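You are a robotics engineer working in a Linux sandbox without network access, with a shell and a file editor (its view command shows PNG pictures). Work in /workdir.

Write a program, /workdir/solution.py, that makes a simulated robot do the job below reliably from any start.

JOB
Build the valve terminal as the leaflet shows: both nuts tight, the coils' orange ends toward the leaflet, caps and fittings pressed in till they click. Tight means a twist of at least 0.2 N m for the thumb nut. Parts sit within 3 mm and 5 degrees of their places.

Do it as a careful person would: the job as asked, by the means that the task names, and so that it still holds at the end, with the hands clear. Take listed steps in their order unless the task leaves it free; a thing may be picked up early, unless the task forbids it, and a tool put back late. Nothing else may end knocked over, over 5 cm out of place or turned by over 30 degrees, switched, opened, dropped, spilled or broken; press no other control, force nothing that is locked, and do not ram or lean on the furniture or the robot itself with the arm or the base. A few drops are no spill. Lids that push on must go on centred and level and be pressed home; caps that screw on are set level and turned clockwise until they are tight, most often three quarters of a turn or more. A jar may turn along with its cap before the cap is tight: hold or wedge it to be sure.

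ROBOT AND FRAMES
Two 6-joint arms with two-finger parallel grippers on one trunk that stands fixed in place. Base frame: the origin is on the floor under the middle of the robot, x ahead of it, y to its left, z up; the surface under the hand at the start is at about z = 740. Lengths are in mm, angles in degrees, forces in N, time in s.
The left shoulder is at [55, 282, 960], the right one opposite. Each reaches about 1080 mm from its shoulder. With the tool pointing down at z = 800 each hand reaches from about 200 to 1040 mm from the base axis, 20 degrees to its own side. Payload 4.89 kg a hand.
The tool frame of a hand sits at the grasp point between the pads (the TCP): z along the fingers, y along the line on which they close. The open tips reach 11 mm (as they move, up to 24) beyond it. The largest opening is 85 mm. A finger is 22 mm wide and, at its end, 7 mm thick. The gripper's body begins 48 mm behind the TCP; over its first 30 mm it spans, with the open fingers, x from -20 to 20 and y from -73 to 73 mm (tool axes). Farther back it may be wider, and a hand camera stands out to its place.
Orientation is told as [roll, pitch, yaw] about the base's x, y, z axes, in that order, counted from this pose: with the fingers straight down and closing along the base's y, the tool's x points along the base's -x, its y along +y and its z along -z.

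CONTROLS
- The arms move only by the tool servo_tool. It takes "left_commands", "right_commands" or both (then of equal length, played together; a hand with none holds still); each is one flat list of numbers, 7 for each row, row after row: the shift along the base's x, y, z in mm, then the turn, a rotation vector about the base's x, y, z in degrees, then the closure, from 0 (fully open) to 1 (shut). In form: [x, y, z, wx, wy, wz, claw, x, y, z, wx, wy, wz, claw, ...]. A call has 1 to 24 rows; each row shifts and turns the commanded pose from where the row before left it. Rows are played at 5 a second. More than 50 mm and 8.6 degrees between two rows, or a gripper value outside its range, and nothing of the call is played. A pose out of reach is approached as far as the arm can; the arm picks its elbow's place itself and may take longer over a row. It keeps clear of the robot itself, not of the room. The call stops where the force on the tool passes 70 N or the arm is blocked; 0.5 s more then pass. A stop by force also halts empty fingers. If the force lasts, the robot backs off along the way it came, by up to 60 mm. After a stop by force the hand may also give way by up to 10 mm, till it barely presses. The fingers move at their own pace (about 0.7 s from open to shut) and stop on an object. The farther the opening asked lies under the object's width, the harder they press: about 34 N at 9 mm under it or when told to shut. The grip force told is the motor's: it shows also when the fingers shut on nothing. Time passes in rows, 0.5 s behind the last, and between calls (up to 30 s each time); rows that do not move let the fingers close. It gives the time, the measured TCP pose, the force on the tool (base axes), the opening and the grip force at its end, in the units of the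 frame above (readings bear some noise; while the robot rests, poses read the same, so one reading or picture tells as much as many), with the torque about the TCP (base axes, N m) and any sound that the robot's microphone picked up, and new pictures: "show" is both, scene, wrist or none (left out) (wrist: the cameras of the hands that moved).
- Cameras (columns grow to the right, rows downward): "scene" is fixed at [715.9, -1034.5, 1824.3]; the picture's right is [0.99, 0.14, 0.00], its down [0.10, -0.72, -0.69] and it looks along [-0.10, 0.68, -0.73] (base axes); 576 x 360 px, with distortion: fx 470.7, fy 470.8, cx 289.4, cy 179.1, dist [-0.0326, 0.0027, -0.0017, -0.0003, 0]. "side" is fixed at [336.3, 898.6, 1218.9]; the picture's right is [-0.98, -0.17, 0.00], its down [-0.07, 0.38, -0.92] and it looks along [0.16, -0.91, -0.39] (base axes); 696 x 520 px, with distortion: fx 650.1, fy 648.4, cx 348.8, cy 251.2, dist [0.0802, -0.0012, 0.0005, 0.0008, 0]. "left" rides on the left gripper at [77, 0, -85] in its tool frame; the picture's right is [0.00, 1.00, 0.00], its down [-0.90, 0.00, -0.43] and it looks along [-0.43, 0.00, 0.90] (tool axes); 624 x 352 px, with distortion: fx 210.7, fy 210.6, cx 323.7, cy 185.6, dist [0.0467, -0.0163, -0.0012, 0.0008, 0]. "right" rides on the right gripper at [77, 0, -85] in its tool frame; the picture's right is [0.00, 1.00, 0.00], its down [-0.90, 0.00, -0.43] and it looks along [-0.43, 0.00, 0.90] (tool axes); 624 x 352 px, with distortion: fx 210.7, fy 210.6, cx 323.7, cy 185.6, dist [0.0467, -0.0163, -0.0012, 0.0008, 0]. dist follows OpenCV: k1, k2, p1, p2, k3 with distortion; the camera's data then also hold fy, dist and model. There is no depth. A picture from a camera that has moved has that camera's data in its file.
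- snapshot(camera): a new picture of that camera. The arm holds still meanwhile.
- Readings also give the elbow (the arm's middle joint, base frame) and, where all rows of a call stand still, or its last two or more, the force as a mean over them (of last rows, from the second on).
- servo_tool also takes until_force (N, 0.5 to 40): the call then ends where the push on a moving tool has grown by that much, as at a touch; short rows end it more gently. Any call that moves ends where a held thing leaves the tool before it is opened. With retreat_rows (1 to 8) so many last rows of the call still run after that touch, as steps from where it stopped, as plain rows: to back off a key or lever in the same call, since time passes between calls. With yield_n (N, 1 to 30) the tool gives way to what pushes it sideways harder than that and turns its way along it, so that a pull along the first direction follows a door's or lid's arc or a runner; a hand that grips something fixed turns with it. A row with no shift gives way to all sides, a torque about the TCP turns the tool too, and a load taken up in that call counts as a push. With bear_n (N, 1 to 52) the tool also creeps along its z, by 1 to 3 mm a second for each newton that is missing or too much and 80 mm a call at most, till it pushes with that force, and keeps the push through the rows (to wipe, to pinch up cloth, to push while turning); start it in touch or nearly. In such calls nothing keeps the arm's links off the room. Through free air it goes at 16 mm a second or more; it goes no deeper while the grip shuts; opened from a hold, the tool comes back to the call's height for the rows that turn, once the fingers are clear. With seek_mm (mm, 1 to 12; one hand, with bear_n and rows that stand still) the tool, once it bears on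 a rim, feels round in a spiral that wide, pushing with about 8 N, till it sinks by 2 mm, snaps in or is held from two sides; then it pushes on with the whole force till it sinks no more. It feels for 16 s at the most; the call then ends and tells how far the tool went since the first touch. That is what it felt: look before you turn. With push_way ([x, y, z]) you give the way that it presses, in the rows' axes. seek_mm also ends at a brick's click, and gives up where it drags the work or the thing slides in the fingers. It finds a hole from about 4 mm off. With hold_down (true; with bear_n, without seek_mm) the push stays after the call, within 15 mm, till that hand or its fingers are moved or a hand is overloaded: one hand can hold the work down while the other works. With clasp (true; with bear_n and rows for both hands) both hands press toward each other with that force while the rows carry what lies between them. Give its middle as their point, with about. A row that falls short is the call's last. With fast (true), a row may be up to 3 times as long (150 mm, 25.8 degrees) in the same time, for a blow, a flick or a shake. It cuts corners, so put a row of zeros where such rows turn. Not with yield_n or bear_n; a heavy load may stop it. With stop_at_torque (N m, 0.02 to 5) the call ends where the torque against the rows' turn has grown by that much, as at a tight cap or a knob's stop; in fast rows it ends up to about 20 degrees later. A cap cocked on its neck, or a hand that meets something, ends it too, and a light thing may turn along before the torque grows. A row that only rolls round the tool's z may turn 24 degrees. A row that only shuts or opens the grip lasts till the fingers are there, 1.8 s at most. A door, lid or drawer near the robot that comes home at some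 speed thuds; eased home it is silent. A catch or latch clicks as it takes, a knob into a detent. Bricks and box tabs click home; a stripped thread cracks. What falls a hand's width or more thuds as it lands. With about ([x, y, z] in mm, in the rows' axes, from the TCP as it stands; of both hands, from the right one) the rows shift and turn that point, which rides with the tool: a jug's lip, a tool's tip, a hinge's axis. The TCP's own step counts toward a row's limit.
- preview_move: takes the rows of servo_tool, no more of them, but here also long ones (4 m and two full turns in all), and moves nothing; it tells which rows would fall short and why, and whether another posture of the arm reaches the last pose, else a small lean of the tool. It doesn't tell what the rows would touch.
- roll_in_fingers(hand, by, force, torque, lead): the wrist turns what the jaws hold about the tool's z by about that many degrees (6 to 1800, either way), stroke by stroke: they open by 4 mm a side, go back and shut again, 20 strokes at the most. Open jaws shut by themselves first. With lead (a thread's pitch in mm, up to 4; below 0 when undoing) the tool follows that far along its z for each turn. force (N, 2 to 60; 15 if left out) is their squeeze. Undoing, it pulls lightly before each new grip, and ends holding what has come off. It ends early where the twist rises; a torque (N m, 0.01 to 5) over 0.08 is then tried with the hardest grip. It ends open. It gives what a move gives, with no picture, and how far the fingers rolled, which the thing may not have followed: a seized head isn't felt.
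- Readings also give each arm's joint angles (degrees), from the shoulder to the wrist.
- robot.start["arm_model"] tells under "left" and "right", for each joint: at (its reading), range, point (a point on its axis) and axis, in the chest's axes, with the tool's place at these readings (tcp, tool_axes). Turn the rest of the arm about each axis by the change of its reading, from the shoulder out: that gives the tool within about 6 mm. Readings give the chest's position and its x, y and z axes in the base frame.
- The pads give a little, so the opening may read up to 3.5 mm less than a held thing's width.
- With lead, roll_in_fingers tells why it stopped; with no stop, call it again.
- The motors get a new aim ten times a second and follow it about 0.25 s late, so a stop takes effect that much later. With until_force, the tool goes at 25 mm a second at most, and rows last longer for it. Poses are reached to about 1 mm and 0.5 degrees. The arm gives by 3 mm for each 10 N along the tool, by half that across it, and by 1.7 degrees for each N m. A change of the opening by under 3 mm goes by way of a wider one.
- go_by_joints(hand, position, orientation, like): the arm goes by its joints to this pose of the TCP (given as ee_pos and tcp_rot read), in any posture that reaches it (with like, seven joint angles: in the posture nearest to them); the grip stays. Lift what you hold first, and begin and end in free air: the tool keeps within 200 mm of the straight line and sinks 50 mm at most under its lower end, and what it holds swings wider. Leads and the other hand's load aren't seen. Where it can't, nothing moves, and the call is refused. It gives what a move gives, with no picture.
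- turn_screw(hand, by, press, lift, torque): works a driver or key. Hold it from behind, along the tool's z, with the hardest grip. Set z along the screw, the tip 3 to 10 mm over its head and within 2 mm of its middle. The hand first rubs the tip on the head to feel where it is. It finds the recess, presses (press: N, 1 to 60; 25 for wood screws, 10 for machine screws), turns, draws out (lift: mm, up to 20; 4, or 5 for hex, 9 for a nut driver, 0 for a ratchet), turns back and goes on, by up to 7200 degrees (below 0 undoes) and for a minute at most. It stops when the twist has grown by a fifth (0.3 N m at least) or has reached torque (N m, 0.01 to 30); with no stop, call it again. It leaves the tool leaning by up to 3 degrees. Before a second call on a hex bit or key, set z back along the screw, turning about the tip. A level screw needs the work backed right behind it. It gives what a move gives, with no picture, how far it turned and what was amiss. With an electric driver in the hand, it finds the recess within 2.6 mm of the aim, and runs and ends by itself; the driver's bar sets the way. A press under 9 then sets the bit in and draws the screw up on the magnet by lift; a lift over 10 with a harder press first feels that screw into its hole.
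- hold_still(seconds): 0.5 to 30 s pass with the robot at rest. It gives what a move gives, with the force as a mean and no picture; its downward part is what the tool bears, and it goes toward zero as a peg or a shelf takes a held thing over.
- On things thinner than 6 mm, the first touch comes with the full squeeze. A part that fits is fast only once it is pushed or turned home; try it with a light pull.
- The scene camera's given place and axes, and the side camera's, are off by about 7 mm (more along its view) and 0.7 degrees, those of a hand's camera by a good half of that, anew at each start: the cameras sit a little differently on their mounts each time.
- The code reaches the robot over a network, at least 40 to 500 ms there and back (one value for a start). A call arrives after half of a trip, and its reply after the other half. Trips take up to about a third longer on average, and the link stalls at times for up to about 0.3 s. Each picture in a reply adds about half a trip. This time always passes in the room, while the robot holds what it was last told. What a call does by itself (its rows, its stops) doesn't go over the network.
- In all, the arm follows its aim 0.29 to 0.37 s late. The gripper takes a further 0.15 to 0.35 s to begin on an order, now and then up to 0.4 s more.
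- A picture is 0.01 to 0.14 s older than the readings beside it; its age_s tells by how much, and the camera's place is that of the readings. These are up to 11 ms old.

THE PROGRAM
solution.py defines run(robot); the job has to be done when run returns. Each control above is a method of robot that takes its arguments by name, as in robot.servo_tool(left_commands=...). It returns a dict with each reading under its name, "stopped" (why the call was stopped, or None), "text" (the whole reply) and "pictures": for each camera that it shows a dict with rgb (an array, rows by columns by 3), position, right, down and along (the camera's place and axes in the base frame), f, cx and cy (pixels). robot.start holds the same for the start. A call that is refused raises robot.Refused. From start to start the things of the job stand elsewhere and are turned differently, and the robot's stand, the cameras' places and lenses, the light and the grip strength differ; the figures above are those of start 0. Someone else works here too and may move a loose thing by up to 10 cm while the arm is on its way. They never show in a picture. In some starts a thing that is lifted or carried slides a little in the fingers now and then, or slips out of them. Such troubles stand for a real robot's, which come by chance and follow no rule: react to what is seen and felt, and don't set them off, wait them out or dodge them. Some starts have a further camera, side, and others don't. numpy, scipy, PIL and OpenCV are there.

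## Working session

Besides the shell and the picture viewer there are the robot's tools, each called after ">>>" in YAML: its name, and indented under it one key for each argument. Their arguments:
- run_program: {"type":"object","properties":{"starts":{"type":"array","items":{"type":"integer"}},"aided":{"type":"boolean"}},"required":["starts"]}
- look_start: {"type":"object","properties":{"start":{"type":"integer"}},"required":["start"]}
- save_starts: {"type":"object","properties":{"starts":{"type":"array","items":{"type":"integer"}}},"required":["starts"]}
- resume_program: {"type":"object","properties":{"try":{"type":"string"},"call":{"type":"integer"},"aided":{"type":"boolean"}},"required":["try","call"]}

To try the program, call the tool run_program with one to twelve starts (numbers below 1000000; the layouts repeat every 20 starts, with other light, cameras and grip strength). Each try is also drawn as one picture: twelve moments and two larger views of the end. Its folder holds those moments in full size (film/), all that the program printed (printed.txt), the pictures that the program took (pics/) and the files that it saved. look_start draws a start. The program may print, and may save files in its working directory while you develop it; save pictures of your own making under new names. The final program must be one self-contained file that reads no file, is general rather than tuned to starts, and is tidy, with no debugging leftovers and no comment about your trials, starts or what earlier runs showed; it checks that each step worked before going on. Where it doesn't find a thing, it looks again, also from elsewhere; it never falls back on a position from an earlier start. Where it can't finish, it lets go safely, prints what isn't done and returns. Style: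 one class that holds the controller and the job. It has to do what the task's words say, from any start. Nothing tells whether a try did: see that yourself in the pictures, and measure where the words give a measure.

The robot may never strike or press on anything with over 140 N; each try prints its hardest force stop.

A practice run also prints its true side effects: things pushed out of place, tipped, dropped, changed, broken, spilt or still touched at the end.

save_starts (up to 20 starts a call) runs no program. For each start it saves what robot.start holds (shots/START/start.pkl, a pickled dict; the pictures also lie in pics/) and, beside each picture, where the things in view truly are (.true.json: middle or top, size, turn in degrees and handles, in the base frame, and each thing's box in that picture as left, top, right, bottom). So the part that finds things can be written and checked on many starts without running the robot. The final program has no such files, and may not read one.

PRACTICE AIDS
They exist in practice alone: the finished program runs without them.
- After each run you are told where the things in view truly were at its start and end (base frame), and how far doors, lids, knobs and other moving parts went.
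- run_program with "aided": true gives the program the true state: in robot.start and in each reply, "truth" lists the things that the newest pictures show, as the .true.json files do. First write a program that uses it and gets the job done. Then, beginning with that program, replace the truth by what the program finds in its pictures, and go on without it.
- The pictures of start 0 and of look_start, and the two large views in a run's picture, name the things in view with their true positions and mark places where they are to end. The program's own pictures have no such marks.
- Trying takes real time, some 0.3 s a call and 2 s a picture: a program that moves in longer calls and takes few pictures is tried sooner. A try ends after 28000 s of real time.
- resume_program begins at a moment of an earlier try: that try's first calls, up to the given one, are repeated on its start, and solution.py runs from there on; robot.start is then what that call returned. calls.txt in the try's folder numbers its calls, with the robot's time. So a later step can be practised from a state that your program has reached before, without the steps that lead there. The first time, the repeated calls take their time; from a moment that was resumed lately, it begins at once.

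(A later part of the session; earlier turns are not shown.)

```bash
cd /workdir && wc -l src/* && cat src/g_job*
```

```text
   142 src/a_geom.py
   240 src/b_models.py
   166 src/c_see.py
   155 src/d_ctrl.py
   270 src/e_find.py
   133 src/f_plan.py
   129 src/g_job.py
   524 src/h_hand.py
  1759 total

    # Surveying

    def spot_manifold(self, views):
        """Matches the pattern of the four gaskets. Gives how well it agrees and the manifold's rough pose."""
        xs, ys = np.arange(250, 1050, 2.0), np.arange(-700, 700, 2.0)
        plane = np.stack(np.broadcast_arrays(xs[:, None], ys, self.table + DECK), -1)
        best = (0, None)
        for view in views:
            grey = sample(view.image.mean(2), project(view, plane))
            for yaw in range(-24, 25, 4):
                x, y = np.moveaxis(np.moveaxis(np.mgrid[-46:47:2, -112:113:2], 0, -1) @ turn(0, 0, yaw)[:2, :2], -1, 0)
                pattern = cv2.GaussianBlur(1 - np.float32((abs(x) < 40) & (abs(y) < 90) & (abs(y % 50 - 25) < 13)), (0, 0), 1)
                _, score, _, (column, row) = cv2.minMaxLoc(cv2.matchTemplate(grey, pattern, cv2.TM_CCOEFF_NORMED))
                if score > best[0]:
                    best = score, frame(plane[row + 23, column + 56], turn(0, 0, yaw))
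        return best

    def set_deck(self, pose):
        self.deck, self.table = pose, pose[2, 3] - DECK
        self.fixtures.update({'manifold': pose, 'posts': pose, 'surroundings': pose, 'cup tray': pose @ frame(CUP_TRAY)})

    def find_manifold(self):
        """Finds the manifold roughly, from where the hands are or else from above the bench."""
        self.mount, self.table = {}, TABLE_HEIGHT
        score, pose = self.spot_manifold([self.look(hand) for hand in HANDS])
        for hand, x, y in (('left', 560, 120), ('right', 560, -200), ('left', 720, 200), ('right', 720, -320)):
            if score > 0.8:
                break
            self.park(OTHER[hand])
            self.set_opening(hand, 0)
            self.move(hand, frame((x, y, self.table + 300), DOWN), still=2, show=True)
            self.parked.discard(hand)
            score, pose = max((score, pose), self.spot_manifold([self.look(hand)]), key=lambda match: match[0])
        if score < 0.65:
            raise self.Trouble('the manifold is not to be seen')
        self.set_deck(pose)

    def calibrate(self, views):
        """Finds the manifold's pose and both cameras' mounts together, then their colour balance. Gives the share of edges met."""
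        slack, drift = [30, 30, 6, 0.01, 0.01, 10] + [10, 10, 10, 2, 2, 2] * 2, np.zeros(18)
        for reach in (12, 9, 7, 5, 3, 2, 2, 1.5):
            rows = []
            for view in views:
                view.pose = view.wrist @ self.mount[view.hand]
                points, pull, miss, weight = edge_misses(view, MODELS['manifold'], self.deck, reach, [(MODELS['posts'], self.deck)])
                mounts = [-levers(view.pose, points, pull) * (hand == view.hand) for hand in HANDS]
                rows.append((np.hstack([levers(self.deck, points, pull), *mounts]), miss, weight))
            step, _ = robust_step(*map(np.concatenate, zip(*rows)), reach / 5, slack, drift)
            drift += step
            self.set_deck(self.deck @ twist(step[:6]))
            self.mount = {hand: self.mount[hand] @ twist(part) for hand, part in zip(HANDS, step[6:].reshape(2, 6))}
        for hand in HANDS:
            pixels = np.vstack([view.rgb[view.open > 0][::7] for view in views if view.hand == hand]).astype(float)
            bluish = np.log((pixels[:, 2] + 4) / (pixels[:, 0] + 4))
            self.balance[hand] = np.float32(TABLE_COLOUR / np.median(pixels[(bluish > 0.04) & (bluish < 0.7) & (pixels[:, 1] > 50)], 0))
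        for view in views:
            self.develop(view)
        return min(fit([view for view in views if view.hand == hand][:4], MODELS['manifold'], self.deck, [0.01] * 6,
                       [(MODELS['posts'], self.deck)], (1.5,))[1] for hand in HANDS)

    def sweep(self, jitter):
        """Views of the manifold from all round and of the whole bench, by both hands."""
        views = []
        for hand in sorted(HANDS, key=lambda hand: hand != self.busy):
            side, shift = SIDE[hand], self.random.uniform(-jitter, jitter, 3) * [1, 1, 0]
            for yaw, lean in ((0, 22), (80, 15), (125, 0), (-90, -20)):
                views.append(self.look_at(hand, self.deck[:3, 3] + shift, yaw * side, (0, lean), 220))
            for x, y, lean in ((60, 120, 0), (190, 290, -12), (190, 410, -12), (10, 390, 0), (-175, 370, 0), (-175, 125, 0)):
                rotation = turn(0, lean, 0) @ DOWN
                views.append(self.look_from(hand, frame(self.deck[:3, 3] + shift + [x, y * side, 235] - rotation @ LENS, rotation)))
        return views

    def circle(self, place):
        """Views of one place from three sides."""
        hand = min(HANDS, key=lambda hand: norm(place - self.shoulder[hand]))
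        yaws = (0, 60, -60) if place[0] > self.deck[0, 3] + 150 else (0, 100, -100)
        return [self.look_at(hand, np.r_[place[:2], self.table + 15], yaw, (0, 0), 230) for yaw in yaws]

    def survey(self):
        """Finds the furniture and all loose parts anew; where one is missing or in doubt, looks again from elsewhere."""
        views = [] if self.focus is None else self.circle(self.focus)
        loose = [part for part in self.parts if not part.seated]
        for jitter, spare in ((0, 5), (50, 10), (70, 15)):
            views += self.sweep(jitter)
            self.calibrated = self.calibrated or self.calibrate(views) > 0.5
            if self.calibrated:
                self.find_furniture(views)
                self.find_parts(views, spare)
                doubtful = [part for part in loose if part.pose is not None and self.in_doubt(part)]
                for part in doubtful:
                    views += self.circle(middle(part.kind, part.pose))
                if doubtful:
                    self.find_parts(views, spare)
                if all(part.merit > FAIR_MERIT for part in loose):
                    break
        if not self.calibrated:
            raise self.Trouble('the cameras cannot be calibrated on the manifold')
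        self.focus = None

    def dispute(self, part, why):
        """Notes that a part is not as it was believed to be."""
        self.disputed.append((part.kind, part.pose))
        self.focus, part.seated = middle(part.kind, part.pose), False
        raise self.Trouble(f'the {part.kind} {why}')

    def confirm(self, view, part):
        """Checks in a close view, if that shows the place, that a part lies where it is believed to, and refines its pose."""
        others = self.screens(part.pose[:3, 3], part)
        if self.best_views([view], middle(part.kind, part.pose), others=others):
            resting = abs(part.pose[2, :3]).max() > 0.9999 or abs(part.pose[2, 2]) < 0.01
            slack = [3, 3, 0.05, 0.05, 0.05, 4] if resting else [1.5, 1.5, 0.3, 1, 1, 2]
            pose, share = fit([view], MODELS[part.kind], part.pose, slack, others, (6, 4, 3, 2, 1.5))
            value = merit([view], part.kind, pose, share, others)
            self.note('confirm', part.kind, round(value, 2), round(share, 2), (pose - part.pose)[:3, 3].round(1))
            if value < 0.3 and share < 0.45 and not self.disputes(part.kind, part.pose):
                self.dispute(part, 'is not where it was')
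            part.pose = pose
            self.check_way_up([view], part, value, others)

    def check_way_up(self, views, part, value, others):
        """Makes sure that a part, seen with this merit, would not fit the views far better if it were turned over."""
        if part.kind in MARKS:
            pose, share = fit(views, MODELS[part.kind], lookalikes(part.kind, part.pose)[0], [1, 1, 1, 0.05, 0.05, 1], others, (2, 1.5))
            if merit(views, part.kind, pose, share, others) > max(1.5 * value, FAIR_MERIT):
                self.dispute(part, 'is the other way up')

    def note(self, *items):
        pass
```

```bash
cd /workdir && cat src/h_hand.py | sed -n 1,270p
```

```text
    # Handling

    def aim(self, part, plan):
        """Goes over a part and looks at it and its neighbours once more. Gives the plan, made to fit what is seen, or None."""
        for _ in range(3):
            self.set_opening(plan.hand, plan.opening)
            self.travel(plan.hand, raised(plan.pick, LOOK_RISE), still=2, show=True)
            view, place = self.look(plan.hand), middle(part.kind, part.pose)
            for other in self.placed():
                if not other.seated and norm(middle(other.kind, other.pose) - place) < 70:
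                    self.confirm(view, other)
            sources = likewise(part.kind, part.pose)
            plan.source = sources[np.argmax((sources[:, :3, :3] * plan.source[:3, :3]).sum((1, 2)))]
            plan.pick = plan.source @ plan.grasp.tool
            if self.room(self.obstacles(self.things(part)), plan.pick[None], plan.opening)[0] > 0:
                return plan
            plan = self.plan(part, plan.goals)
            if not plan:
                break

    def take(self, part, plan):
        """Picks up the part that the hand stands over."""
        hand, pick, self.focus = plan.hand, plan.pick, middle(part.kind, part.pose)
        top = apply(plan.source, np.vstack(MODELS[part.kind].solids[0][1:]))[:, 2].max()
        entry = raised(pick, np.clip(top + 6 - apply(pick, hand_points(round(plan.opening)))[:, 2].min(), 15, 45))
        for pose in (entry, pick):
            if not self.lower(hand, pose):
                self.trim(hand, pose, 0.8)
            elif self.tool(hand)[2, 3] > pick[2, 3] + 2:
                self.failed_poses.append(pick)
                self.dispute(part, 'could not be reached: the fingers met something')
        grip = inv(plan.grasp.tool)
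        grip[[0, 2], 3] += (apply(inv(self.tool(hand)), middle(part.kind, plan.source)) - middle(part.kind, grip))[[0, 2]]
        self.open_to(hand, 0)
        self.note('gripped', part.kind, self.width(hand), round(plan.grasp.width, 1))
        if -4.5 < self.width(hand) - plan.grasp.width < 2.5:
            self.load, pose, part.pose = NS(hand=hand, part=part, grip=grip, width=self.width(hand)), part.pose, None
            self.last_held, stuck_on = part, self.rim_under(part.kind, pose)
            if (not stuck_on or self.pull_off(stuck_on)) and not self.ease_out():
                return
            self.load, part.pose = None, pose
        self.failed_poses.append(pick)
        self.open_to(hand, plan.opening)
        self.dispute(part, 'could not be taken')

    def ease_out(self):
        """Lifts the gripped part, with a step aside from whatever stands close by or overhangs it. Gives why that was stopped, or None."""
        load, grown = self.load, self.obstacles(self.things()).grown[..., :3]
        tool = self.tool(load.hand)
        points = apply(raised(tool, 16), np.vstack([hand_points(round(load.width)), apply(load.grip, skin(load.part.kind))]))
        shifts = [turn(0, 0, bearing)[:, 0] * distance for distance in (0, 3, 6, 9) for bearing in range(0, 360, 30)]
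        shift = max(shifts, key=lambda shift: (points[:, 2:] > grown[self.cells(points + shift)]).all(0).sum())
        self.note('ease', shift.round(1))
        corners = [self.attitude(load.hand, frame(offset) @ tool) for offset in (6 * UP, shift + 14 * UP, shift + 22 * UP)]
        return self.follow(load.hand, corners, step=5, still=0, until_force=20)

    def rim_under(self, kind, pose):
        """The tray whose rim runs through the foot of a part, which may then be wedged on it; or None."""
        for name in set(TRAYS) & set(self.fixtures):
            ring = (MODELS[name].corners.max(0) - [1.5, 1.5, 0]) * np.array([[1, 1, 1], [-1, 1, 1], [-1, -1, 1], [1, -1, 1]])
            rim = np.linspace(ring, np.roll(ring, 1, 0), 200).reshape(-1, 1, 3) - np.outer((0.4, 1.5, 2.6), UP)
            if within(kind, apply(inv(pose) @ self.fixtures[name], rim), -1).any():
                return name

    def tray_hold(self, name, hand):
        """The pose at which a hand's shut tips best hold a tray down against the other hand's pull, or None."""
        other = OTHER[hand]
        pose, half, pulling = self.fixtures[name], MODELS[name].corners.max(0)[:2], self.tool(other)
        pulled = apply(inv(pose), pulling[:3, 3])[:2]
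        poses, leverage = [], []
        for spot in product(*[np.linspace(20 - limit, limit - 20, int(limit / 7)) for limit in half]):
            place = apply(pose, (*spot, TRAY_FLOOR))
            away = (place - pulling[:3, 3]) * [1, 1, 0]
            for lean, yaw in product((20, 35), range(0, 360, 45)) if 50 < norm(away) < 170 else ():
                rotation = turn(*lean * unit(np.cross(UP, away))) @ turn(0, 0, yaw) @ DOWN
                poses.append(frame(place - rotation[:, 2] * tip_reach(0) + [0, 0, 12], rotation))
                leverage.append(np.r_[(half - pulled) / (half - spot), (half + pulled) / (half + spot)].max())
        costs = 6 * np.array(leverage) + self.costs(hand, self.obstacles(self.things()), np.array(poses), -2 * LEAST_GAP, 60)
        taken = KDTree(np.vstack([apply(raised(pulling, rise), hand_points(round(self.width(other)))) for rise in (0, 25)]))
        for index in np.argsort(costs)[:np.isfinite(costs).sum()]:
            wrists = self.posture(hand, poses[index]).housings[:, None] - self.posture(other, pulling).housings
            if norm(wrists, axis=2).min() > 190 and taken.query(apply(poses[index], hand_points(0)), distance_upper_bound=45)[0].min() > 40:
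                return poses[index]

    def pull_off(self, name):
        """Eases the gripped part off a tray's rim by a light, steady pull while the other hand holds the tray down."""
        hand, helper = self.load.hand, OTHER[self.load.hand]
        pose = self.tray_hold(name, helper)
        self.note('hold', name, helper, pose is not None and self.attitude(helper, pose).round())
        start, pull, holding = self.tool(hand)[2, 3], 0, False
        if pose is not None:
            self.set_opening(helper, 0)
            self.parked.discard(helper)
            holding = not self.follow(helper, self.route(helper, raised(pose, 40))) and self.lower(helper, raised(pose, -18), force=4)
        try:
            for _ in range(40):
                if holding and self.reply[helper + '_force'][2] < 1.5 * STEADY_PULL:
                    self.press(helper, 2.5 * STEADY_PULL, hold_down=True)
                self.servo(hand, [[0, 0, np.clip((STEADY_PULL - pull) / 4, 0, 2), 0, 0, 0]] + [[0] * 6] * 3)
                if -self.reply[hand + '_force'][2] > STEADY_PULL / 2:
                    self.reply = self.robot.hold_still(seconds=15)
                pull = -self.reply[hand + '_force'][2]
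                self.note('pull', pull, self.tool(hand)[2, 3] - start)
                if pull < 3 and self.tool(hand)[2, 3] > start + TRAY_RIM:
                    return True
            return False
        finally:
            if pose is not None:
                self.lift(helper, 60)
                self.park(helper)

    def check_grip(self, view, disturbed):
        """Sees where the held part sits in the fingers; it may have sunk or swung between the pads, above all if it was disturbed."""
        load, kind = self.load, self.load.part.kind
        model, pose = MODELS[kind], view.tool @ load.grip
        axes = frame(middle(kind, pose), view.tool[:3, :3])
        sinking = np.outer(np.arange(2, 14, 1.5), np.r_[-view.tool[2, :3] * [1, 0, 1], 0, 0, 0])
        swinging = self.random.normal(size=(400, 6)) * [4, 0, 4, 0, 9, 0] * self.random.random((400, 1))
        options = []
        for steps, slack, weight in (([], [0.7, 0.2, 0.15, 0.05, 0.3, 0.1], 1), (sinking, [0.15, 0.2, 2, 0.05, 0.5, 0.1], 0.87),
                                     (swinging, [3, 0.2, 3, 0.05, 6, 0.1], 0.88 if disturbed else 0.74)):
            trials = np.array([axes @ twist(step) @ inv(axes) @ pose for step in [np.zeros(6), *steps]])
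            for index in {0, *np.argsort(-resemblance([view], model, trials))[:4]}:
                fitted, share = fit([view], model, trials[index], slack, axes=axes)
                options.append((weight * (merit([view], kind, fitted, share) + 0.1), share, fitted))
        value, share, fitted = max(options, key=lambda option: option[0])
        load.grip = inv(view.tool) @ fitted
        self.note('in hand', kind, round(options[0][0], 2), round(value, 2), round(share, 2), (inv(axes) @ view.tool @ load.grip @ inv(pose) @ axes)[:3, 3].round(1), rotvec((inv(axes) @ view.tool @ load.grip @ inv(pose) @ axes)[:3, :3])[1].round(1))
        if value < 0.3 and share < 0.25:
            self.load = None
            raise self.Trouble(f'the {kind} has shifted in the fingers')

    def hover(self, goal, goals, height, disturbed=False):
        """Brings the held part over its goal, by what a look at it shows. Gives the goal, which may be another of the same worth."""
        load = self.load
        first = raised(goal, height + 5) @ inv(load.grip)
        self.travel(load.hand, first, step=30, still=2, show=True)
        view = self.look(load.hand)
        self.check_grip(view, disturbed)
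        choices = [(goal, 0), *[(other, 100) for other in goals]]
        needle = read_dial([view], view.tool @ load.grip) if load.part.kind == 'gauge' and tilt(goal) < 1 else None
        self.note('needle', needle)
        if needle is not None:
            choices.append((goals[0] @ frame(rotation=turn(0, 0, -needle)), -5))
        poses, extras = map(np.array, zip(*choices))
        costs = extras + self.costs(load.hand, self.obstacles(self.things()), poses @ inv(load.grip), load.width, height)
        if not np.isfinite(costs.min()):
            raise self.Trouble(f'there is no room to set the {load.part.kind} down as it is now held')
        goal = poses[costs.argmin()]
        second = raised(goal, height + 5) @ inv(load.grip)
        if norm(rotvec(first[:3, :3].T @ second[:3, :3])) > 6:
            self.travel(load.hand, second, step=30)
        self.trim(load.hand, raised(second, -5))
        return goal

    def let_go(self):
        """Opens the fingers and rises. The part is then believed to be where it was held. Gives a view of it."""
        load, self.load = self.load, None
        load.part.pose = self.tool(load.hand) @ load.grip
        self.open_to(load.hand, load.width + 2 * LEAST_GAP + 2)
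        self.lift(load.hand, 20, step=7, still=0)
        self.lift(load.hand, 40, step=20, still=2, show=True)
        return self.look(load.hand)

    def offset(self, goal):
        """How far the held part still is beside its goal, and how far above it."""
        shift = (self.tool(self.load.hand) @ self.load.grip - goal)[:3, 3]
        return norm(shift[:2]), shift[2]

    def press(self, hand, force, **options):
        """Pushes straight down with a force, then eases off."""
        self.servo(hand, [[0] * 6] * 4, bear_n=force, push_way=[0, 0, -1], **options)

    def home(self, goal):
        """Whether the held part has come down to its goal, or has clicked in there."""
        beside, above = self.offset(goal)
        return beside < 4.5 and above < 1.8 or beside < 12 and KINDS[self.load.part.kind].clicks and 'snap' in self.heard

    def thread(self, goal, attempt):
        """Lowers the held part onto its goal; where it is caught on the way, feels for the hole. Gives whether it got there."""
        load, self.heard = self.load, ''
        hand, kind, spec = load.hand, load.part.kind, KINDS[load.part.kind]
        sideways = unit(np.cross(self.tool(hand)[:3, 1], UP))
        for shift in (0, 1.5, -1.5, 3, -3, 0) if kind in FITTINGS else [(0, 0, 1.5, -1.5)[attempt]]:
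            pose = frame(shift * sideways) @ goal @ inv(load.grip)
            if norm((self.tool(hand) - pose)[:2, 3]) > 0.6:
                self.lift(hand, spec.lead - self.offset(goal)[1], step=6, still=0)
                self.trim(hand, raised(pose, spec.lead))
            self.lower(hand, raised(pose, -3), force=4, step=2.5)
            self.note('lowered', kind, round(self.offset(goal)[1], 1), self.heard)
            if self.offset(goal)[1] < STEM - 4:
                break
        for _ in range(4):
            beside, above = self.offset(goal)
            if self.home(goal) or beside > 4.5:
                break
            self.press(hand, 16 if spec.clicks else 10, seek_mm=2.5 + attempt / 2)
            self.note('sought', kind, np.round(self.offset(goal), 1), self.heard)
            if self.offset(goal)[1] > above - 2:
                break
        return self.home(goal) or not spec.clicks and max(self.offset(goal)) < 4.5

    def insert(self, plan):
        """Puts the held part on its seat, aiming anew as often as it misses, and presses it in if it is to click."""
        hand, part, spec, goal = self.load.hand, self.load.part, KINDS[self.load.part.kind], plan.goal
        resting = NUT_TRAVEL if part.kind == 'nut' else 0
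        for attempt in range(4):
            goal = self.hover(goal, plan.goals, spec.lead, attempt > 0)
            self.focus = goal[:3, 3]
            if self.thread(raised(goal, resting), attempt):
                break
            self.lift(hand, spec.lead + 5 - self.offset(goal)[1], step=6)
        else:
            raise self.Trouble(f'the {part.kind} does not go onto its seat')
        if spec.clicks and 'snap' not in self.heard:
            self.press(hand, 25)
            self.note('pressed', part.kind, round(self.offset(goal)[1], 1), self.heard)
        view = self.let_go()
        part.pose = raised(goal, resting)
        if not self.inspect([view], part).home or spec.clicks and 'snap' not in self.heard:
            self.push_home(part)

    def inspect(self, views, part):
        """Looks for a part at its seat: whether it is plainly home or plainly astray, and how far it is turned."""
        others = self.screens(part.pose[:3, 3], part)
        pose, share = fit(views, MODELS[part.kind], part.pose, [0.3, 0.3, 4, 0.1, 0.1, 6], others)
        value, rise = merit(views, part.kind, pose, share, others), pose[2, 3] - part.pose[2, 3]
        self.note('inspect', part.kind, len(views), np.round([value, share, rise, wrap(heading(pose) - heading(part.pose))], 2))
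        self.check_way_up(views, part, value, others)
        return NS(home=(value > 0.3 or share > 0.4) and abs(rise) < 2, astray=value < 0.25 and share < 0.33,
                  turned=wrap(heading(pose) - heading(part.pose)))

    def come_over(self, part, poses, opening):
        """Brings the better hand, open so far, over the best of these tool poses at a part. Gives the hand and the pose, or None."""
        obstacles = self.obstacles(self.things(part))
        costs = np.array([self.costs(hand, obstacles, poses, opening - 2 * LEAST_GAP, 30) - 0.5 * (hand == self.busy) for hand in HANDS])
        if np.isfinite(costs.min()):
            index, which = np.unravel_index(costs.argmin(), costs.shape)
            self.set_opening(HANDS[index], opening)
            self.travel(HANDS[index], raised(poses[which], 22))
            self.trim(HANDS[index], raised(poses[which], 22), 0.7)
            return HANDS[index], poses[which]

    def push_home(self, part):
        """Pushes on top of a part with the finger tips, where they can get at it; then feels and sees whether it is on its seat."""
        spec = KINDS[part.kind]
        tips = frame((0, 0, spec.top + tip_reach(spec.straddle)), DOWN)
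        chosen = self.come_over(part, spun(part.pose, 15) @ tips, spec.straddle)
        if chosen:
            hand, pose = chosen
            self.heard = ''
            if self.lower(hand, raised(pose, -4), force=4, step=2.5):
                self.press(hand, 30 if spec.clicks else 8)
            rise = self.tool(hand)[2, 3] - pose[2, 3]
            self.note('pushed', part.kind, round(rise, 1), self.heard)
            self.lift(hand, 30)
            if abs(rise) > 2.2:
                self.dispute(part, 'is not at the height of its seat')
        if self.inspect(self.circle(part.pose[:3, 3]), part).astray:
            self.dispute(part, 'is not to be seen on its seat')

    def feel_twist(self, hand, pose):
        """Turns a nut on in small steps with the hardest grip, and anew while it resists. Gives the greatest twist that it bore."""
        self.trim(hand, pose, 0.7)
        greatest = 0
        for _ in range(3):
            self.open_to(hand, 0)
            for _ in range(11):
                self.servo(hand, [[0, 0, 0, 0, 0, -3.5]])
```

```bash
cd /workdir && cat src/h_hand.py | sed -n 270,530p
```

```text
                self.servo(hand, [[0, 0, 0, 0, 0, -3.5]])
                greatest = max(greatest, self.reply[hand + '_torque'][2])
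                if greatest >= NUT_TORQUE:
                    break
            self.open_to(hand, 38)
            self.trim(hand, pose, 0.7)
            if not TIGHT / 2 < greatest < NUT_TORQUE:
                break
        return greatest

    def tighten(self, part):
        """Runs a nut down its stud till the twist rises, and checks that it has come all the way."""
        part.pose = self.deck @ part.seat
        chosen = self.come_over(part, spun(part.pose, 15) @ frame((0, 0, 31.5), DOWN), 36)
        if not chosen:
            self.dispute(part, 'cannot be got at')
        hand, pose = chosen
        if self.lower(hand, pose):
            self.dispute(part, 'cannot be got at')
        self.trim(hand, pose, 0.7)
        for _ in range(4):
            self.reply = self.robot.roll_in_fingers(hand=hand, by=1080, lead=1, torque=NUT_TORQUE)
            self.set_opening(hand, self.width(hand))
            reached = NUT_TORQUE if 'rose to the torque' in self.reply['text'] else self.feel_twist(hand, pose)
            self.note('twist', reached)
            if reached >= 1.2 * TIGHT:
                break
        self.lift(hand, 60, still=2, show=True)
        if reached < TIGHT:
            raise self.Trouble('the nut does not get tight')
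        if not self.inspect([self.look(hand)], part).home:
            self.push_home(part)

    def square(self, part):
        """Turns a coil straight on its tube by shutting the fingers on its flat sides."""
        chosen = self.come_over(part, spun(part.pose, 180) @ frame((0, 0, 36), DOWN), 40)
        if chosen:
            hand, pose = chosen
            if not self.lower(hand, pose):
                self.trim(hand, pose)
                self.open_to(hand, 20)
                self.open_to(hand, 34)
            self.lift(hand, 40)

    def lay_aside(self, part, seats):
        """Lays a part on free table, nearer to upright if it is not, or lets it tip that way. Gives whether that could be planned."""
        rests = sorted([*restings(part.kind), turn(45 if part.kind == 'bar' else 105, 0, 0)], key=lambda rest: -rest[2, 2])
        if part.kind in FITTINGS:
            rests = rests[1:2] + rests[:1]
        for rest in rests:
            goals = self.spare_goals(part, rest)
            plan = self.plan(part, goals)
            if plan:
                handy = [goal for goal in goals if self.plan(part, seats, goal)]
                plan = self.aim(part, handy and self.plan(part, np.array(handy)) or plan)
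            if plan:
                self.take(part, plan)
                self.set_down(plan)
                return True
        return False

    def set_down(self, plan):
        """Sets the held part down on the table and sees how it has come to rest."""
        load = self.load
        goal = raised(self.hover(raised(plan.goal, 4), raised(plan.goals, 4), 8), -4)
        self.lower(load.hand, raised(goal, -4) @ inv(load.grip), force=2, step=1.5)
        self.let_go()
        self.find_again(load.part, [goal])

    def put_away(self, hand):
        """Carries what the fingers hold high to the spare spot and lowers it till it touches, however it hangs in them."""
        self.load, spot = None, self.spare_spot(self.last_held)
        poses = spun(frame(spot + (tip_reach(0) + 5) * UP, DOWN), 30)
        pose = poses[self.costs(hand, self.obstacles(self.things()), poses, self.width(hand), DANGLE).argmin()]
        self.lift(hand, max(pose[2, 3] + DANGLE - self.tool(hand)[2, 3], 0))
        self.travel(hand, raised(pose, DANGLE), step=30)
        self.lower(hand, pose, force=3)
        self.open_to(hand, self.width(hand) + 25)
        self.lift(hand, 80)
        self.focus = spot

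    def free_hand(self):
        """Raises the hand that was at work and puts down what it still holds, upright if it can."""
        hand, load = self.busy, self.load
        if hand:
            self.lift(hand, 40, still=3)
        if load:
            goals = np.concatenate([self.spare_goals(load.part, rest) for rest in restings(load.part.kind)])
            poses = raised(goals, 4) @ inv(load.grip)
            costs = self.costs(hand, self.obstacles(self.things()), poses, load.width, 30) + 5 * (1 - goals[:, 2, 2])
            if np.isfinite(costs.min()):
                return self.set_down(NS(goal=goals[costs.argmin()], goals=goals))
        if self.last_held and self.claw[hand] == 1 and self.width(hand) > 2:
            self.put_away(hand)

    def find_again(self, part, expected):
        """Looks from three sides for a part that has been moved to one of these poses and may have tipped over there."""
        kind, self.focus = part.kind, middle(part.kind, part.pose)
        views, part.pose = self.circle(middle(kind, expected[-1])), None
        start = [np.array(expected), *self.guesses(kind, 0, middle(kind, expected[-1]), None)]
        found = self.search(views, kind, [start], self.relief(self.things()))
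        if not found or found[0][1] < FAIR_MERIT:
            raise self.Trouble(f'the {kind} is not where it was put')
        part.pose = found[0][0]

    def drag(self, part, goals):
        """Slides a part, with shut finger tips on its top, to where it can be gripped. Gives whether there is such a place."""
        obstacles, centre = self.obstacles(self.things(part)), middle(part.kind, part.pose)
        fixed = self.relief(self.things(part, lambda other: other.seated))
        standing = self.relief(self.things(part, lambda other: other.kind in FITTINGS))
        points, top = apply(part.pose, skin(part.kind)), apply(part.pose, np.vstack(MODELS[part.kind].solids[0][1:]))[:, 2].max()
        points = points[points[:, 2] < points[:, 2].min() + 12]
        pushes = np.array([frame([*centre[:2], top + tip_reach(0)], turn(0, 0, yaw) @ DOWN) for yaw in range(-180, 180, 15)])
        options, best = [], None
        for distance, bearing in product((8, 14, 20, 26, 32, 40, 55), range(0, 360, 30)):
            shift = turn(0, 0, bearing)[:, 0] * distance
            swept = points + np.linspace(0.3, 1, 12)[:, None, None] * shift
            blocked = [(ground[self.cells(swept)] > swept[..., 2] + 2).any() for ground in (fixed, standing, obstacles.top)]
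            if not blocked[0]:
                options.append((distance / 15 + 8 * blocked[1] + 3 * blocked[2], shift))
        for cost, shift in sorted(options, key=lambda option: option[0]):
            if best and cost + 4 > best[0]:
                break
            plan = self.plan(part, goals, frame(shift) @ part.pose, obstacles)
            for hand in HANDS if plan else ():
                costs = sum(self.costs(hand, obstacles, frame(share * shift) @ pushes, -2 * LEAST_GAP, 30) for share in (0, 0.5, 1)) / 6
                if cost + plan.cost + costs.min() < (best[0] if best else np.inf):
                    best = cost + plan.cost + costs.min(), hand, pushes[costs.argmin()], shift
        if not best:
            return False
        _, hand, push, shift = best
        self.note('drag', part.kind, hand, shift.round(), round(best[0], 1))
        self.set_opening(hand, 0)
        self.travel(hand, raised(push, 50), still=2, show=True)
        self.confirm(self.look(hand), part)
        self.lower(hand, raised(push, 15))
        self.trim(hand, raised(push, 15), 0.8)
        if not self.lower(hand, raised(push, -5), force=4, step=2.5):
            self.dispute(part, 'is not under the fingers')
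        count = int(norm(shift) / 3) + 1
        self.servo(hand, [[0] * 6] * 3 + [[*(shift + unit(shift)) / count, 0, 0, 0]] * count, bear_n=8)
        self.lift(hand, 30)
        self.find_again(part, [frame(share * shift) @ part.pose for share in np.linspace(0, 1.1, 12)])
        return True

    # The job

    def over_seat(self, part, goals):
        """Whether a loose part has come to stand on or in this seat, and has not been found amiss there."""
        offsets = inv(goals) @ part.pose
        near = (norm(offsets[:, :2, 3], axis=1) < 3) & (abs(offsets[:, 2, 3] - 3) < 6)
        straight = np.trace(offsets[:, :3, :3], axis1=1, axis2=2) > 2.95
        return (near & straight).any() and self.disputes(part.kind, goals[0]) < 2

    def on_manifold(self):
        """The loose parts that lie on the manifold."""
        return [part for part in self.placed()
                if not part.seated and (abs(apply(inv(self.deck), middle(part.kind, part.pose))[:2]) < [55, 185]).all()]

    def fill(self, slot):
        """Brings a part of the right kind to a seat, by way of a better place if it cannot be brought directly."""
        kind, goals = slot.kind, likewise(slot.kind, self.deck @ slot.seat)
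        for attempt in range(6):
            loose = [part for part in self.placed() if part.kind == kind and not part.seated]
            loose = [part for part in self.on_manifold() if part.kind == kind] or loose
            if not loose:
                raise self.Trouble(f'no {kind} is to be seen')
            there = [part for part in loose if self.over_seat(part, goals)]
            strays = [] if there else [part for part in self.on_manifold() if part.kind != kind]
            if any(self.lay_aside(part, likewise(part.kind, self.deck @ part.seat)) for part in strays):
                continue
            plans = [] if there else [(plan, part) for part in loose for plan in [self.plan(part, goals)] if plan]
            plan, part = min(plans, key=lambda item: item[0].cost) if plans else (None, (there or loose)[0])
            self.note('plan', kind, plan and (plan.hand, round(plan.cost, 1), plan.pick[:3, 3].round(), self.attitude(plan.hand, plan.pick)[3:].round(), self.attitude(plan.hand, plan.goal @ plan.grasp.tool)[3:].round(), round(plan.opening)))
            slot.pose, part.pose = part.pose, slot.pose
            if there:
                slot.pose = goals[0]
                return None if kind == 'nut' else self.push_home(slot)
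            if kind == 'bar' and (not plan or plan.cost > 8 and not attempt) and self.drag(slot, goals):
                continue
            plan = plan and self.aim(slot, plan)
            if plan:
                self.take(slot, plan)
                return self.insert(plan)
            if not (self.lay_aside(slot, goals) or self.drag(slot, goals)):
                break
        self.dispute(slot, 'cannot be gripped where it is')

    def overview(self, stations):
        """Inspects each seated part, in views from two sides at these stations along the manifold."""
        views = [self.look_at(self.busy, apply(self.deck, (0, y, 30)), yaw, (0, 0), 190)
                 for y in stations for yaw in (0, 100 * SIDE[self.busy])]
        return [(part, self.inspect(self.best_views(views, apply(part.pose, (0, 0, KINDS[part.kind].top))), part))
                for part in self.parts if part.seated]

    def review(self):
        """Sees that the valves and the bar have not been knocked off their seats, as long as no nut clamps them."""
        kinds = {part.kind for part in self.parts if part.seated}
        for part, seen in self.overview((50, -50)) if kinds and 'nut' not in kinds else ():
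            if seen.astray:
                for other in self.parts:
                    other.seated = other.seated and other.kind != 'bar'
                self.dispute(part, 'is no longer on its seat')

    def audit(self):
        """Looks over all that is seated; turns coils straight and pushes home what is in doubt."""
        for part, seen in self.overview((120, 0, -120)):
            if part.kind == 'coil' and (abs(seen.turned) > 2.5 or seen.astray):
                self.square(part)
            if not seen.home:
                self.push_home(part)

    def take_stock(self):
        """Frees the hand and finds everything anew."""
        self.free_hand()
        if not self.calibrated:
            self.find_manifold()
        self.review()
        self.survey()

    def build(self):
        """Works through the leaflet's steps. After a trouble it takes stock and goes on from the first step that is not done."""
        troubles = defaultdict(list)
        while True:
            try:
                self.take_stock()
                for slot in self.parts:
                    if not slot.seated:
                        if slot.kind == 'bar':
                            self.review()
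                        self.fill(slot)
                        if slot.kind == 'nut':
                            self.tighten(slot)
                        slot.seated = True
                return self.audit()
            except (self.Trouble, self.robot.Refused) as trouble:
                print(f'Trouble: {trouble}.')
                times = troubles[sum(part.seated for part in self.parts)]
                times.append(self.reply['clock'])
                if len(times) > MOST_TROUBLES or times[-1] - times[0] > PATIENCE:
                    return print('Giving up.')

    def run(self):
        self.build()
        for _ in range(2):
            with suppress(self.Trouble):
                self.free_hand()
        for hand in HANDS:
            self.park(hand)
        missing = [part.kind for part in self.parts if not part.seated]
        print('Not done: ' + ', '.join(missing) + '.' if missing else 'The valve terminal is built.')


def run(robot):
    ValveTerminal(robot).run()
```

```bash
cd /workdir && cat src/f_plan.py src/d_ctrl.py
```

```text
    # Planning

    @staticmethod
    def cells(points):
        """The cells of the height maps under points."""
        index = np.clip((points[..., :2] - MAP_CORNER) / CELL + 0.5, 0, np.array(MAP_SIZE) - 1).astype(int)
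        return index[..., 0], index[..., 1]

    def relief(self, things):
        """A map of the height of the table and of these things on it."""
        top = np.full(MAP_SIZE, self.table, np.float32)
        for model, pose in things:
            normals = model.normals @ pose[:3, :3].T
            offsets = model.offsets + normals @ pose[:3, 3] + 0.4 * (abs(normals[:, 2]) < 0.5)
            rise = np.where(abs(normals[:, 2]) < 1e-6, 1e-6, normals[:, 2])
            for (_, low, high), first, flat in zip(model.solids, model.first, model.flat):
                if not flat:
                    faces = slice(first, first + len(low) + 2)
                    rows, columns = (slice(index.min(), index.max() + 1) for index in self.cells(apply(pose, np.vstack([low, high]))))
                    places = np.moveaxis(np.mgrid[rows, columns], 0, -1) * CELL + MAP_CORNER
                    heights = (offsets[faces] - places @ normals[faces, :2].T) / rise[faces]
                    roof, floor = heights[..., rise[faces] > 0].min(-1), heights[..., rise[faces] < 0].max(-1)
                    top[rows, columns] = np.maximum(top[rows, columns], np.where(roof >= floor, roof, 0))
        return top

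    def obstacles(self, things):
        """Height maps grown by each of the margins, and one grown by the radius of the wrist."""
        top = self.relief(things)
        disc = lambda radius: cv2.getStructuringElement(cv2.MORPH_ELLIPSE, (2 * int(radius / CELL) + 1,) * 2)
        grown = [cv2.dilate(top + np.float32(1 + margin / 2 * (top > self.table + TRAY_FLOOR + 2)), disc(margin)) for margin in MARGINS]
        return NS(top=top, grown=np.stack(grown, -1), wide=cv2.dilate(top, np.ones((int(100 / CELL),) * 2)))

    def posture(self, hand, poses):
        """The arm at tool poses: its stretch from shoulder to wrist, its last and first joint angles, and where its wrist's joints are."""
        axis, shoulder = poses[..., :3, 2], self.shoulder[hand]
        wrist = poses[..., :3, 3] - WRIST * axis - shoulder
        pan = np.arctan2(wrist[..., 1], wrist[..., 0]) + SIDE[hand] * np.arcsin(np.minimum(WRIST_OFFSET / norm(wrist[..., :2], axis=-1), 1))
        across = np.stack([-np.sin(pan), np.cos(pan), 0 * pan], -1)
        out = unit(np.cross(axis, across))
        arm = wrist - WRIST_LINK * out + SIDE[hand] * WRIST_OFFSET * across
        roll = np.arctan2(-(poses[..., :3, 1] * out).sum(-1), -(poses[..., :3, 0] * out).sum(-1))
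        housings = shoulder + np.stack([wrist, wrist - WRIST_LINK * out, arm], -2)
        return NS(stretch=norm(arm, axis=-1), roll=np.degrees(roll), pan=np.degrees(pan), housings=housings)

    def room(self, obstacles, poses, width):
        """How many of the margins the hand keeps at each pose."""
        points = apply(poses, hand_points(round(width)))
        return (points[..., 2:] > obstacles.grown[self.cells(points)]).all(1).sum(1)

    def costs(self, hand, obstacles, poses, width, rise):
        """How awkward each tool pose is, when it is come to from that much higher; endless where it cannot be taken."""
        lean = np.degrees(np.arccos(np.clip(-poses[:, 2, 2], -1, 1)))
        arm, above = self.posture(hand, poses), self.posture(hand, raised(poses, rise))
        stretch, fold = np.maximum(arm.stretch, above.stretch) / LONGEST, SHORTEST / np.minimum(arm.stretch, above.stretch)
        cost = (lean / 22) ** 2 + (arm.roll / 130) ** 4 + abs(arm.roll) / 400 + stretch ** 2 + 2 * stretch ** 30 + 2 * fold ** 8
        usable = (lean < 58) & (stretch < 1) & (fold < 1) & (abs(arm.roll) < 166)
        usable &= (norm((arm.housings - self.shoulder[OTHER[hand]])[..., :2], axis=2) > SHOULDER_ROOM).all(1)
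        usable &= (arm.housings[..., 2] - 62 > obstacles.wide[self.cells(arm.housings)]).all(1)
        cost[~usable] = np.inf
        if usable.any():
            cost[usable] += np.array(MARGIN_COSTS)[self.room(obstacles, poses[usable], width + 2 * LEAST_GAP)]
        return cost

    def plan(self, part, goals, pose=None, obstacles=None):
        """The cheapest way to take a part and bring it to one of the goal poses, or None."""
        obstacles = obstacles or self.obstacles(self.things(part))
        sources = likewise(part.kind, part.pose if pose is None else pose)
        askew = 5 * (1 - np.eye(len(sources), len(goals))) * (part.kind == 'gauge' and tilt(part.pose) < 5)
        best = None
        for grasp in grasps(part.kind):
            if best and grasp.cost + 1 >= best.cost:
                break
            picks, places = sources @ grasp.tool, goals @ grasp.tool
            if max(picks[:, 2, 2].min(), places[:, 2, 2].min()) > -0.53:
                continue
            for hand in HANDS:
                there = self.costs(hand, obstacles, places, grasp.width, KINDS[part.kind].lead + 10) + self.misgivings(places)
                if np.isfinite(there.min()):
                    here = self.costs(hand, obstacles, picks, grasp.width, LOOK_RISE) + self.misgivings(picks)
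                    costs = grasp.cost + here[:, None] + there + askew + 0.2 * (hand != self.busy)
                    source, goal = np.unravel_index(costs.argmin(), costs.shape)
                    if costs.min() < (best.cost if best else np.inf):
                        best = NS(cost=costs.min(), hand=hand, grasp=grasp, pick=picks[source], source=sources[source],
                                  goal=goals[goal], goals=goals)
        if best:
            kept = self.room(obstacles, best.pick[None], best.grasp.width + 2 * LEAST_GAP)[0]
            best.opening = best.grasp.width + 2 * (LEAST_GAP + min(MARGINS[kept - 1] / 2, 5))
        return best

    def misgivings(self, poses):
        """An extra cost for tool poses like those that have failed."""
        return sum(4 * np.exp(-(norm(poses[:, :2, 3] - tried[:2, 3], axis=1) / 15) ** 2) * (poses[:, :3, 1] @ tried[:3, 1]) ** 8
                   for tried in self.failed_poses)

    def spare_spot(self, part):
        """A place on free table before the manifold, with room for a part and for the hands to lean in."""
        taken = (self.relief(self.things(part)) > self.table + 1).astype(np.uint8)
        free = cv2.distanceTransform(1 - taken, cv2.DIST_L2, 5) * CELL
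        spots = apply(self.deck, np.mgrid[-230:-90:10, -260:261:10, -DECK:1 - DECK].reshape(3, -1).T)
        needed = np.ptp(MODELS[part.kind].corners, axis=0).max() / 2 + 55
        return spots[np.argmax(np.minimum(free[self.cells(spots)], needed) - norm((spots[:, :2] - HANDY_SPOT) / [6, 14], axis=1))]

    def spare_goals(self, part, rest):
        """Poses in which a part can be laid down on the spare spot, its top to one side."""
        spot, turns = self.spare_spot(part), [turn(0, 0, yaw) @ rest for yaw in range(0, 360, 30)]
        poses = np.array([frame(spot - way @ MODELS[part.kind].middles[0], way) for way in turns if abs(way[0, 2]) < abs(way[1, 2]) + 0.01])
        poses[:, 2, 3] += self.table - lowest(part.kind, poses)
        return np.concatenate([likewise(part.kind, pose)[::12] for pose in poses]) if part.kind in ROUND else poses

    def route(self, hand, goal):
        """Corners of a way to a tool pose: a low arch that clears everything, with what the hand holds."""
        start, end = self.attitude(hand, self.tool(hand)), self.attitude(hand, goal)
        obstacles = self.obstacles(self.things())
        points = hand_points(round(max(self.width(hand), FULL_WIDTH * (1 - self.claw[hand]) if not self.load else 0)))
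        if self.load and self.load.hand == hand:
            points = np.vstack([points, apply(self.load.grip, skin(self.load.part.kind))])
        corners, front = [start, end], self.deck[0, 3] + 150
        if norm(end[:2] - start[:2]) > 160 or abs(end[5] - start[5]) > 60:
            corners[1:1] = [np.r_[front, corner[1:]] for corner in (start, end) if corner[0] > front + 30]
        legs = [np.linspace(first, second, int(norm(second[:2] - first[:2]) / 12 + norm(second[3:] - first[3:]) / 6) + 2)[1:]
                for first, second in zip(corners, corners[1:])]
        steps = np.vstack([start, *legs])
        swept = apply(np.array([self.pose_of(step) for step in steps]), points)
        needed = (obstacles.grown[self.cells(swept)] - swept[..., 2:] + steps[:, 2, None, None]).max(1) + 10
        needed = np.where(needed < np.maximum(needed[:, :1], max(start[2], end[2])) + 60, needed, 0).max(1)
        heights = np.maximum(steps[:, 2], maximum_filter1d(needed, 7))
        bends = [0]
        while bends[-1] < len(steps) - 1:
            ahead = heights[bends[-1]:]
            bends.append(len(steps) - 1 - np.argmax(((ahead[1:] - ahead[0]) / np.arange(1, len(ahead))).round(3)[::-1]))
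        steps[:, 2] = np.interp(np.arange(len(steps)), bends, heights[bends])
        return [*steps[sorted({*bends, *np.cumsum([len(leg) for leg in legs])})], end]


class ValveTerminal:
    """Drives the two arms and builds the terminal."""

    class Trouble(Exception):
        """A step went wrong and has to be tried again."""

    def __init__(self, robot):
        self.robot, self.reply, self.heard = robot, robot.start, ''
        self.random = np.random.default_rng(0)
        chest = np.array(robot.start['chest position'], float)
        self.shoulder = {hand: chest + [60, 420 * SIDE[hand], 0] for hand in HANDS}
        self.claw = {hand: 0.0 for hand in HANDS}
        self.mount, self.balance = {}, {hand: np.ones(3, np.float32) for hand in HANDS}
        self.deck, self.table, self.fixtures, self.calibrated = None, TABLE_HEIGHT, {}, False
        self.parts = [NS(kind=kind, seat=seat, pose=None, merit=0, seated=False) for kind, seat in STEPS]
        self.busy, self.load, self.last_held, self.parked = None, None, None, set()
        self.failed_poses, self.disputed, self.focus = [], [], None

    # Moving

    def tool(self, hand):
        rotation = Rotation.from_euler('xyz', self.reply[hand + '_tcp_rot'], degrees=True).as_matrix()
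        return frame(self.reply[hand + '_ee_pos'], rotation @ DOWN)

    def width(self, hand):
        return float(np.clip(self.reply[hand + '_grip_width'], 0, FULL_WIDTH))

    def attitude(self, hand, pose):
        """A tool pose as place, lean and yaw, the yaw counted within the range of the last joint."""
        lean, arm = swing(-UP, pose[:3, 2]), self.posture(hand, pose)
        yaw = heading(lean.T @ pose[:3, :3] @ DOWN)
        return np.r_[pose[:3, 3], rotvec(lean)[:2], arm.roll + arm.pan + wrap(yaw - arm.roll - arm.pan)]

    @staticmethod
    def pose_of(attitude):
        return frame(attitude[:3], turn(*attitude[3:5], 0) @ turn(0, 0, attitude[5]) @ DOWN)

    def servo(self, hand, rows, show=False, **options):
        """Plays rows of shifts and turns. Gives why they were stopped, or None."""
        for first in range(0, len(rows), 24):
            numbers = [float(number) for row in rows[first:first + 24] for number in (*row, self.claw[hand])]
            pictures = {'show': 'wrist'} if show and first + 24 >= len(rows) else {}
            self.reply = self.robot.servo_tool(**{hand + '_commands': numbers}, **options, **pictures)
            self.heard += ''.join(line for line in self.reply['text'].split('\n') if 'heard' in line)
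            if self.reply['stopped']:
                break
        if self.load and self.load.hand == hand and self.width(hand) < 0.5 * self.load.width:
            part, self.load = self.load.part, None
            raise self.Trouble(f'the {part.kind} slipped out of the fingers')
        return self.reply['stopped']

    def follow(self, hand, corners, step=45, still=1, **options):
        """Goes from where the tool is through these attitudes."""
        path = [self.attitude(hand, self.tool(hand))]
        for corner in corners:
            change = abs(corner - path[-1])
            if change.max() > 0.02:
                count = int(max(norm(change[:3]) / step, (norm(change[3:5]) + change[5]) / 8)) + 1
                path += list(np.linspace(path[-1], corner, count + 1)[1:])
        poses = [self.pose_of(attitude) for attitude in path]
        rows = [[*(after[:3, 3] - before[:3, 3]), *rotvec(after[:3, :3] @ before[:3, :3].T)] for before, after in zip(poses, poses[1:])]
        return self.servo(hand, rows + [[0] * 6] * max(still, not rows), **options)

    def move(self, hand, goal, **options):
        return self.follow(hand, [self.attitude(hand, goal)], **options)

    def lower(self, hand, goal, force=5, step=4):
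        """Goes straight to a pose, but stops at a touch."""
        return self.move(hand, goal, step=step, still=0, until_force=force)

    def lift(self, hand, height, **options):
        return self.move(hand, raised(self.tool(hand), height), **{'step': 15, **options})

    def trim(self, hand, goal, within=0.45):
        """Takes out the error that a move has left."""
        for _ in range(4):
            tool = self.tool(hand)
            shift, rotation = goal[:3, 3] - tool[:3, 3], rotvec(goal[:3, :3] @ tool[:3, :3].T)
            if norm(shift * [1, 1, 0.5]) < within and norm(rotation) < 0.4:
                break
            if norm(shift) > 8 or norm(rotation) > 4:
                self.move(hand, goal, step=20)
            else:
                self.servo(hand, [[*shift * 0.8, *rotation * 0.8], [0] * 6])

    def travel(self, hand, goal, **options):
        """Goes to a pose over everything in between, the other hand out of the way."""
        if OTHER[hand] not in self.parked:
            self.park(OTHER[hand])
        self.busy = hand
        self.parked.discard(hand)
        for _ in range(2):
            stopped = self.follow(hand, self.route(hand, goal), **options)
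            if stopped:
                self.lift(hand, 30)
                raise self.Trouble(f'a move was stopped: {stopped}')
            if norm((self.tool(hand) - goal)[:3, 3]) < 12:
                return
        self.failed_poses.append(goal)
        raise self.Trouble('a pose is out of reach')

    def park(self, hand):
        goal = frame((430, 560 * SIDE[hand], self.table + 260), DOWN)
        self.follow(hand, self.route(hand, goal) if self.deck is not None else [self.attitude(hand, goal)])
        self.parked.add(hand)

    def set_opening(self, hand, width):
        """Sets the opening that the next rows ask for."""
        self.claw[hand] = float(np.clip(1 - width / FULL_WIDTH, 0, 1))

    def open_to(self, hand, width):
        self.set_opening(hand, width)
        self.servo(hand, [[0] * 6])

    # Looking

    def look(self, hand):
        """A view from the hand's camera where it is now."""
        picture = (self.reply.get('pictures') or {}).get(hand) or self.robot.snapshot(camera=hand)['pictures'][hand]
        tool, axes = self.tool(hand), Rotation.from_matrix(np.c_[picture['right'], picture['down'], picture['along']]).as_matrix()
        view = NS(hand=hand, tool=tool, width=self.width(hand), wrist=frame(tool[:3, 3], axes), rgb=picture['rgb'],
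                  focal=np.array([picture['f'], picture.get('fy', picture['f'])]), centre=np.array([picture['cx'], picture['cy']]),
                  dist=np.array(picture.get('dist', np.zeros(5)), float))
        self.mount.setdefault(hand, inv(view.wrist) @ frame(picture['position'], axes))
        return self.develop(view)

    def develop(self, view):
        """Gives a view its place, its colours and its mask of the hand, by the camera's present calibration."""
        view.pose = view.wrist @ self.mount[view.hand]
        view.image = cv2.GaussianBlur(view.rgb.astype(np.float32), (0, 0), 0.5) * self.balance[view.hand]
        view.open = np.zeros(view.rgb.shape[:2], np.uint8)
        view.open[3:-3, 3:-3] = 1
        for limits in fingers(view.width):
            corners = np.vstack(box('black', *np.add(limits, [-1, 1] * 3))[1:])
            cv2.fillConvexPoly(view.open, cv2.convexHull(np.rint(project(view, apply(view.tool, corners))).astype(np.int32)), 0)
        return view

    def look_from(self, hand, pose):
        """A view from this tool pose, or from as near to it as is clear and within reach."""
        obstacles = self.obstacles(self.things())
        for _ in range(40):
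            stretch, outward = self.posture(hand, pose).stretch, unit((pose[:3, 3] - self.shoulder[hand]) * [1, 1, 0])
            if not SHORTEST < stretch < LONGEST - 10:
                pose = frame(outward * (10 if stretch <= SHORTEST else -10)) @ pose
            elif self.room(obstacles, raised(pose, -15)[None], 0)[0] < len(MARGINS):
                pose = frame((-7, 0, 7)) @ pose
        self.set_opening(hand, 0)
        self.travel(hand, pose, still=2, show=True)
        return self.look(hand)

    def look_at(self, hand, place, yaw, lean, distance):
        rotation = turn(*lean, 0) @ turn(0, 0, yaw) @ DOWN
        return self.look_from(hand, frame(place - rotation @ (LENS + distance * unit(np.array([-0.3, 0, 0.95]))), rotation))
```

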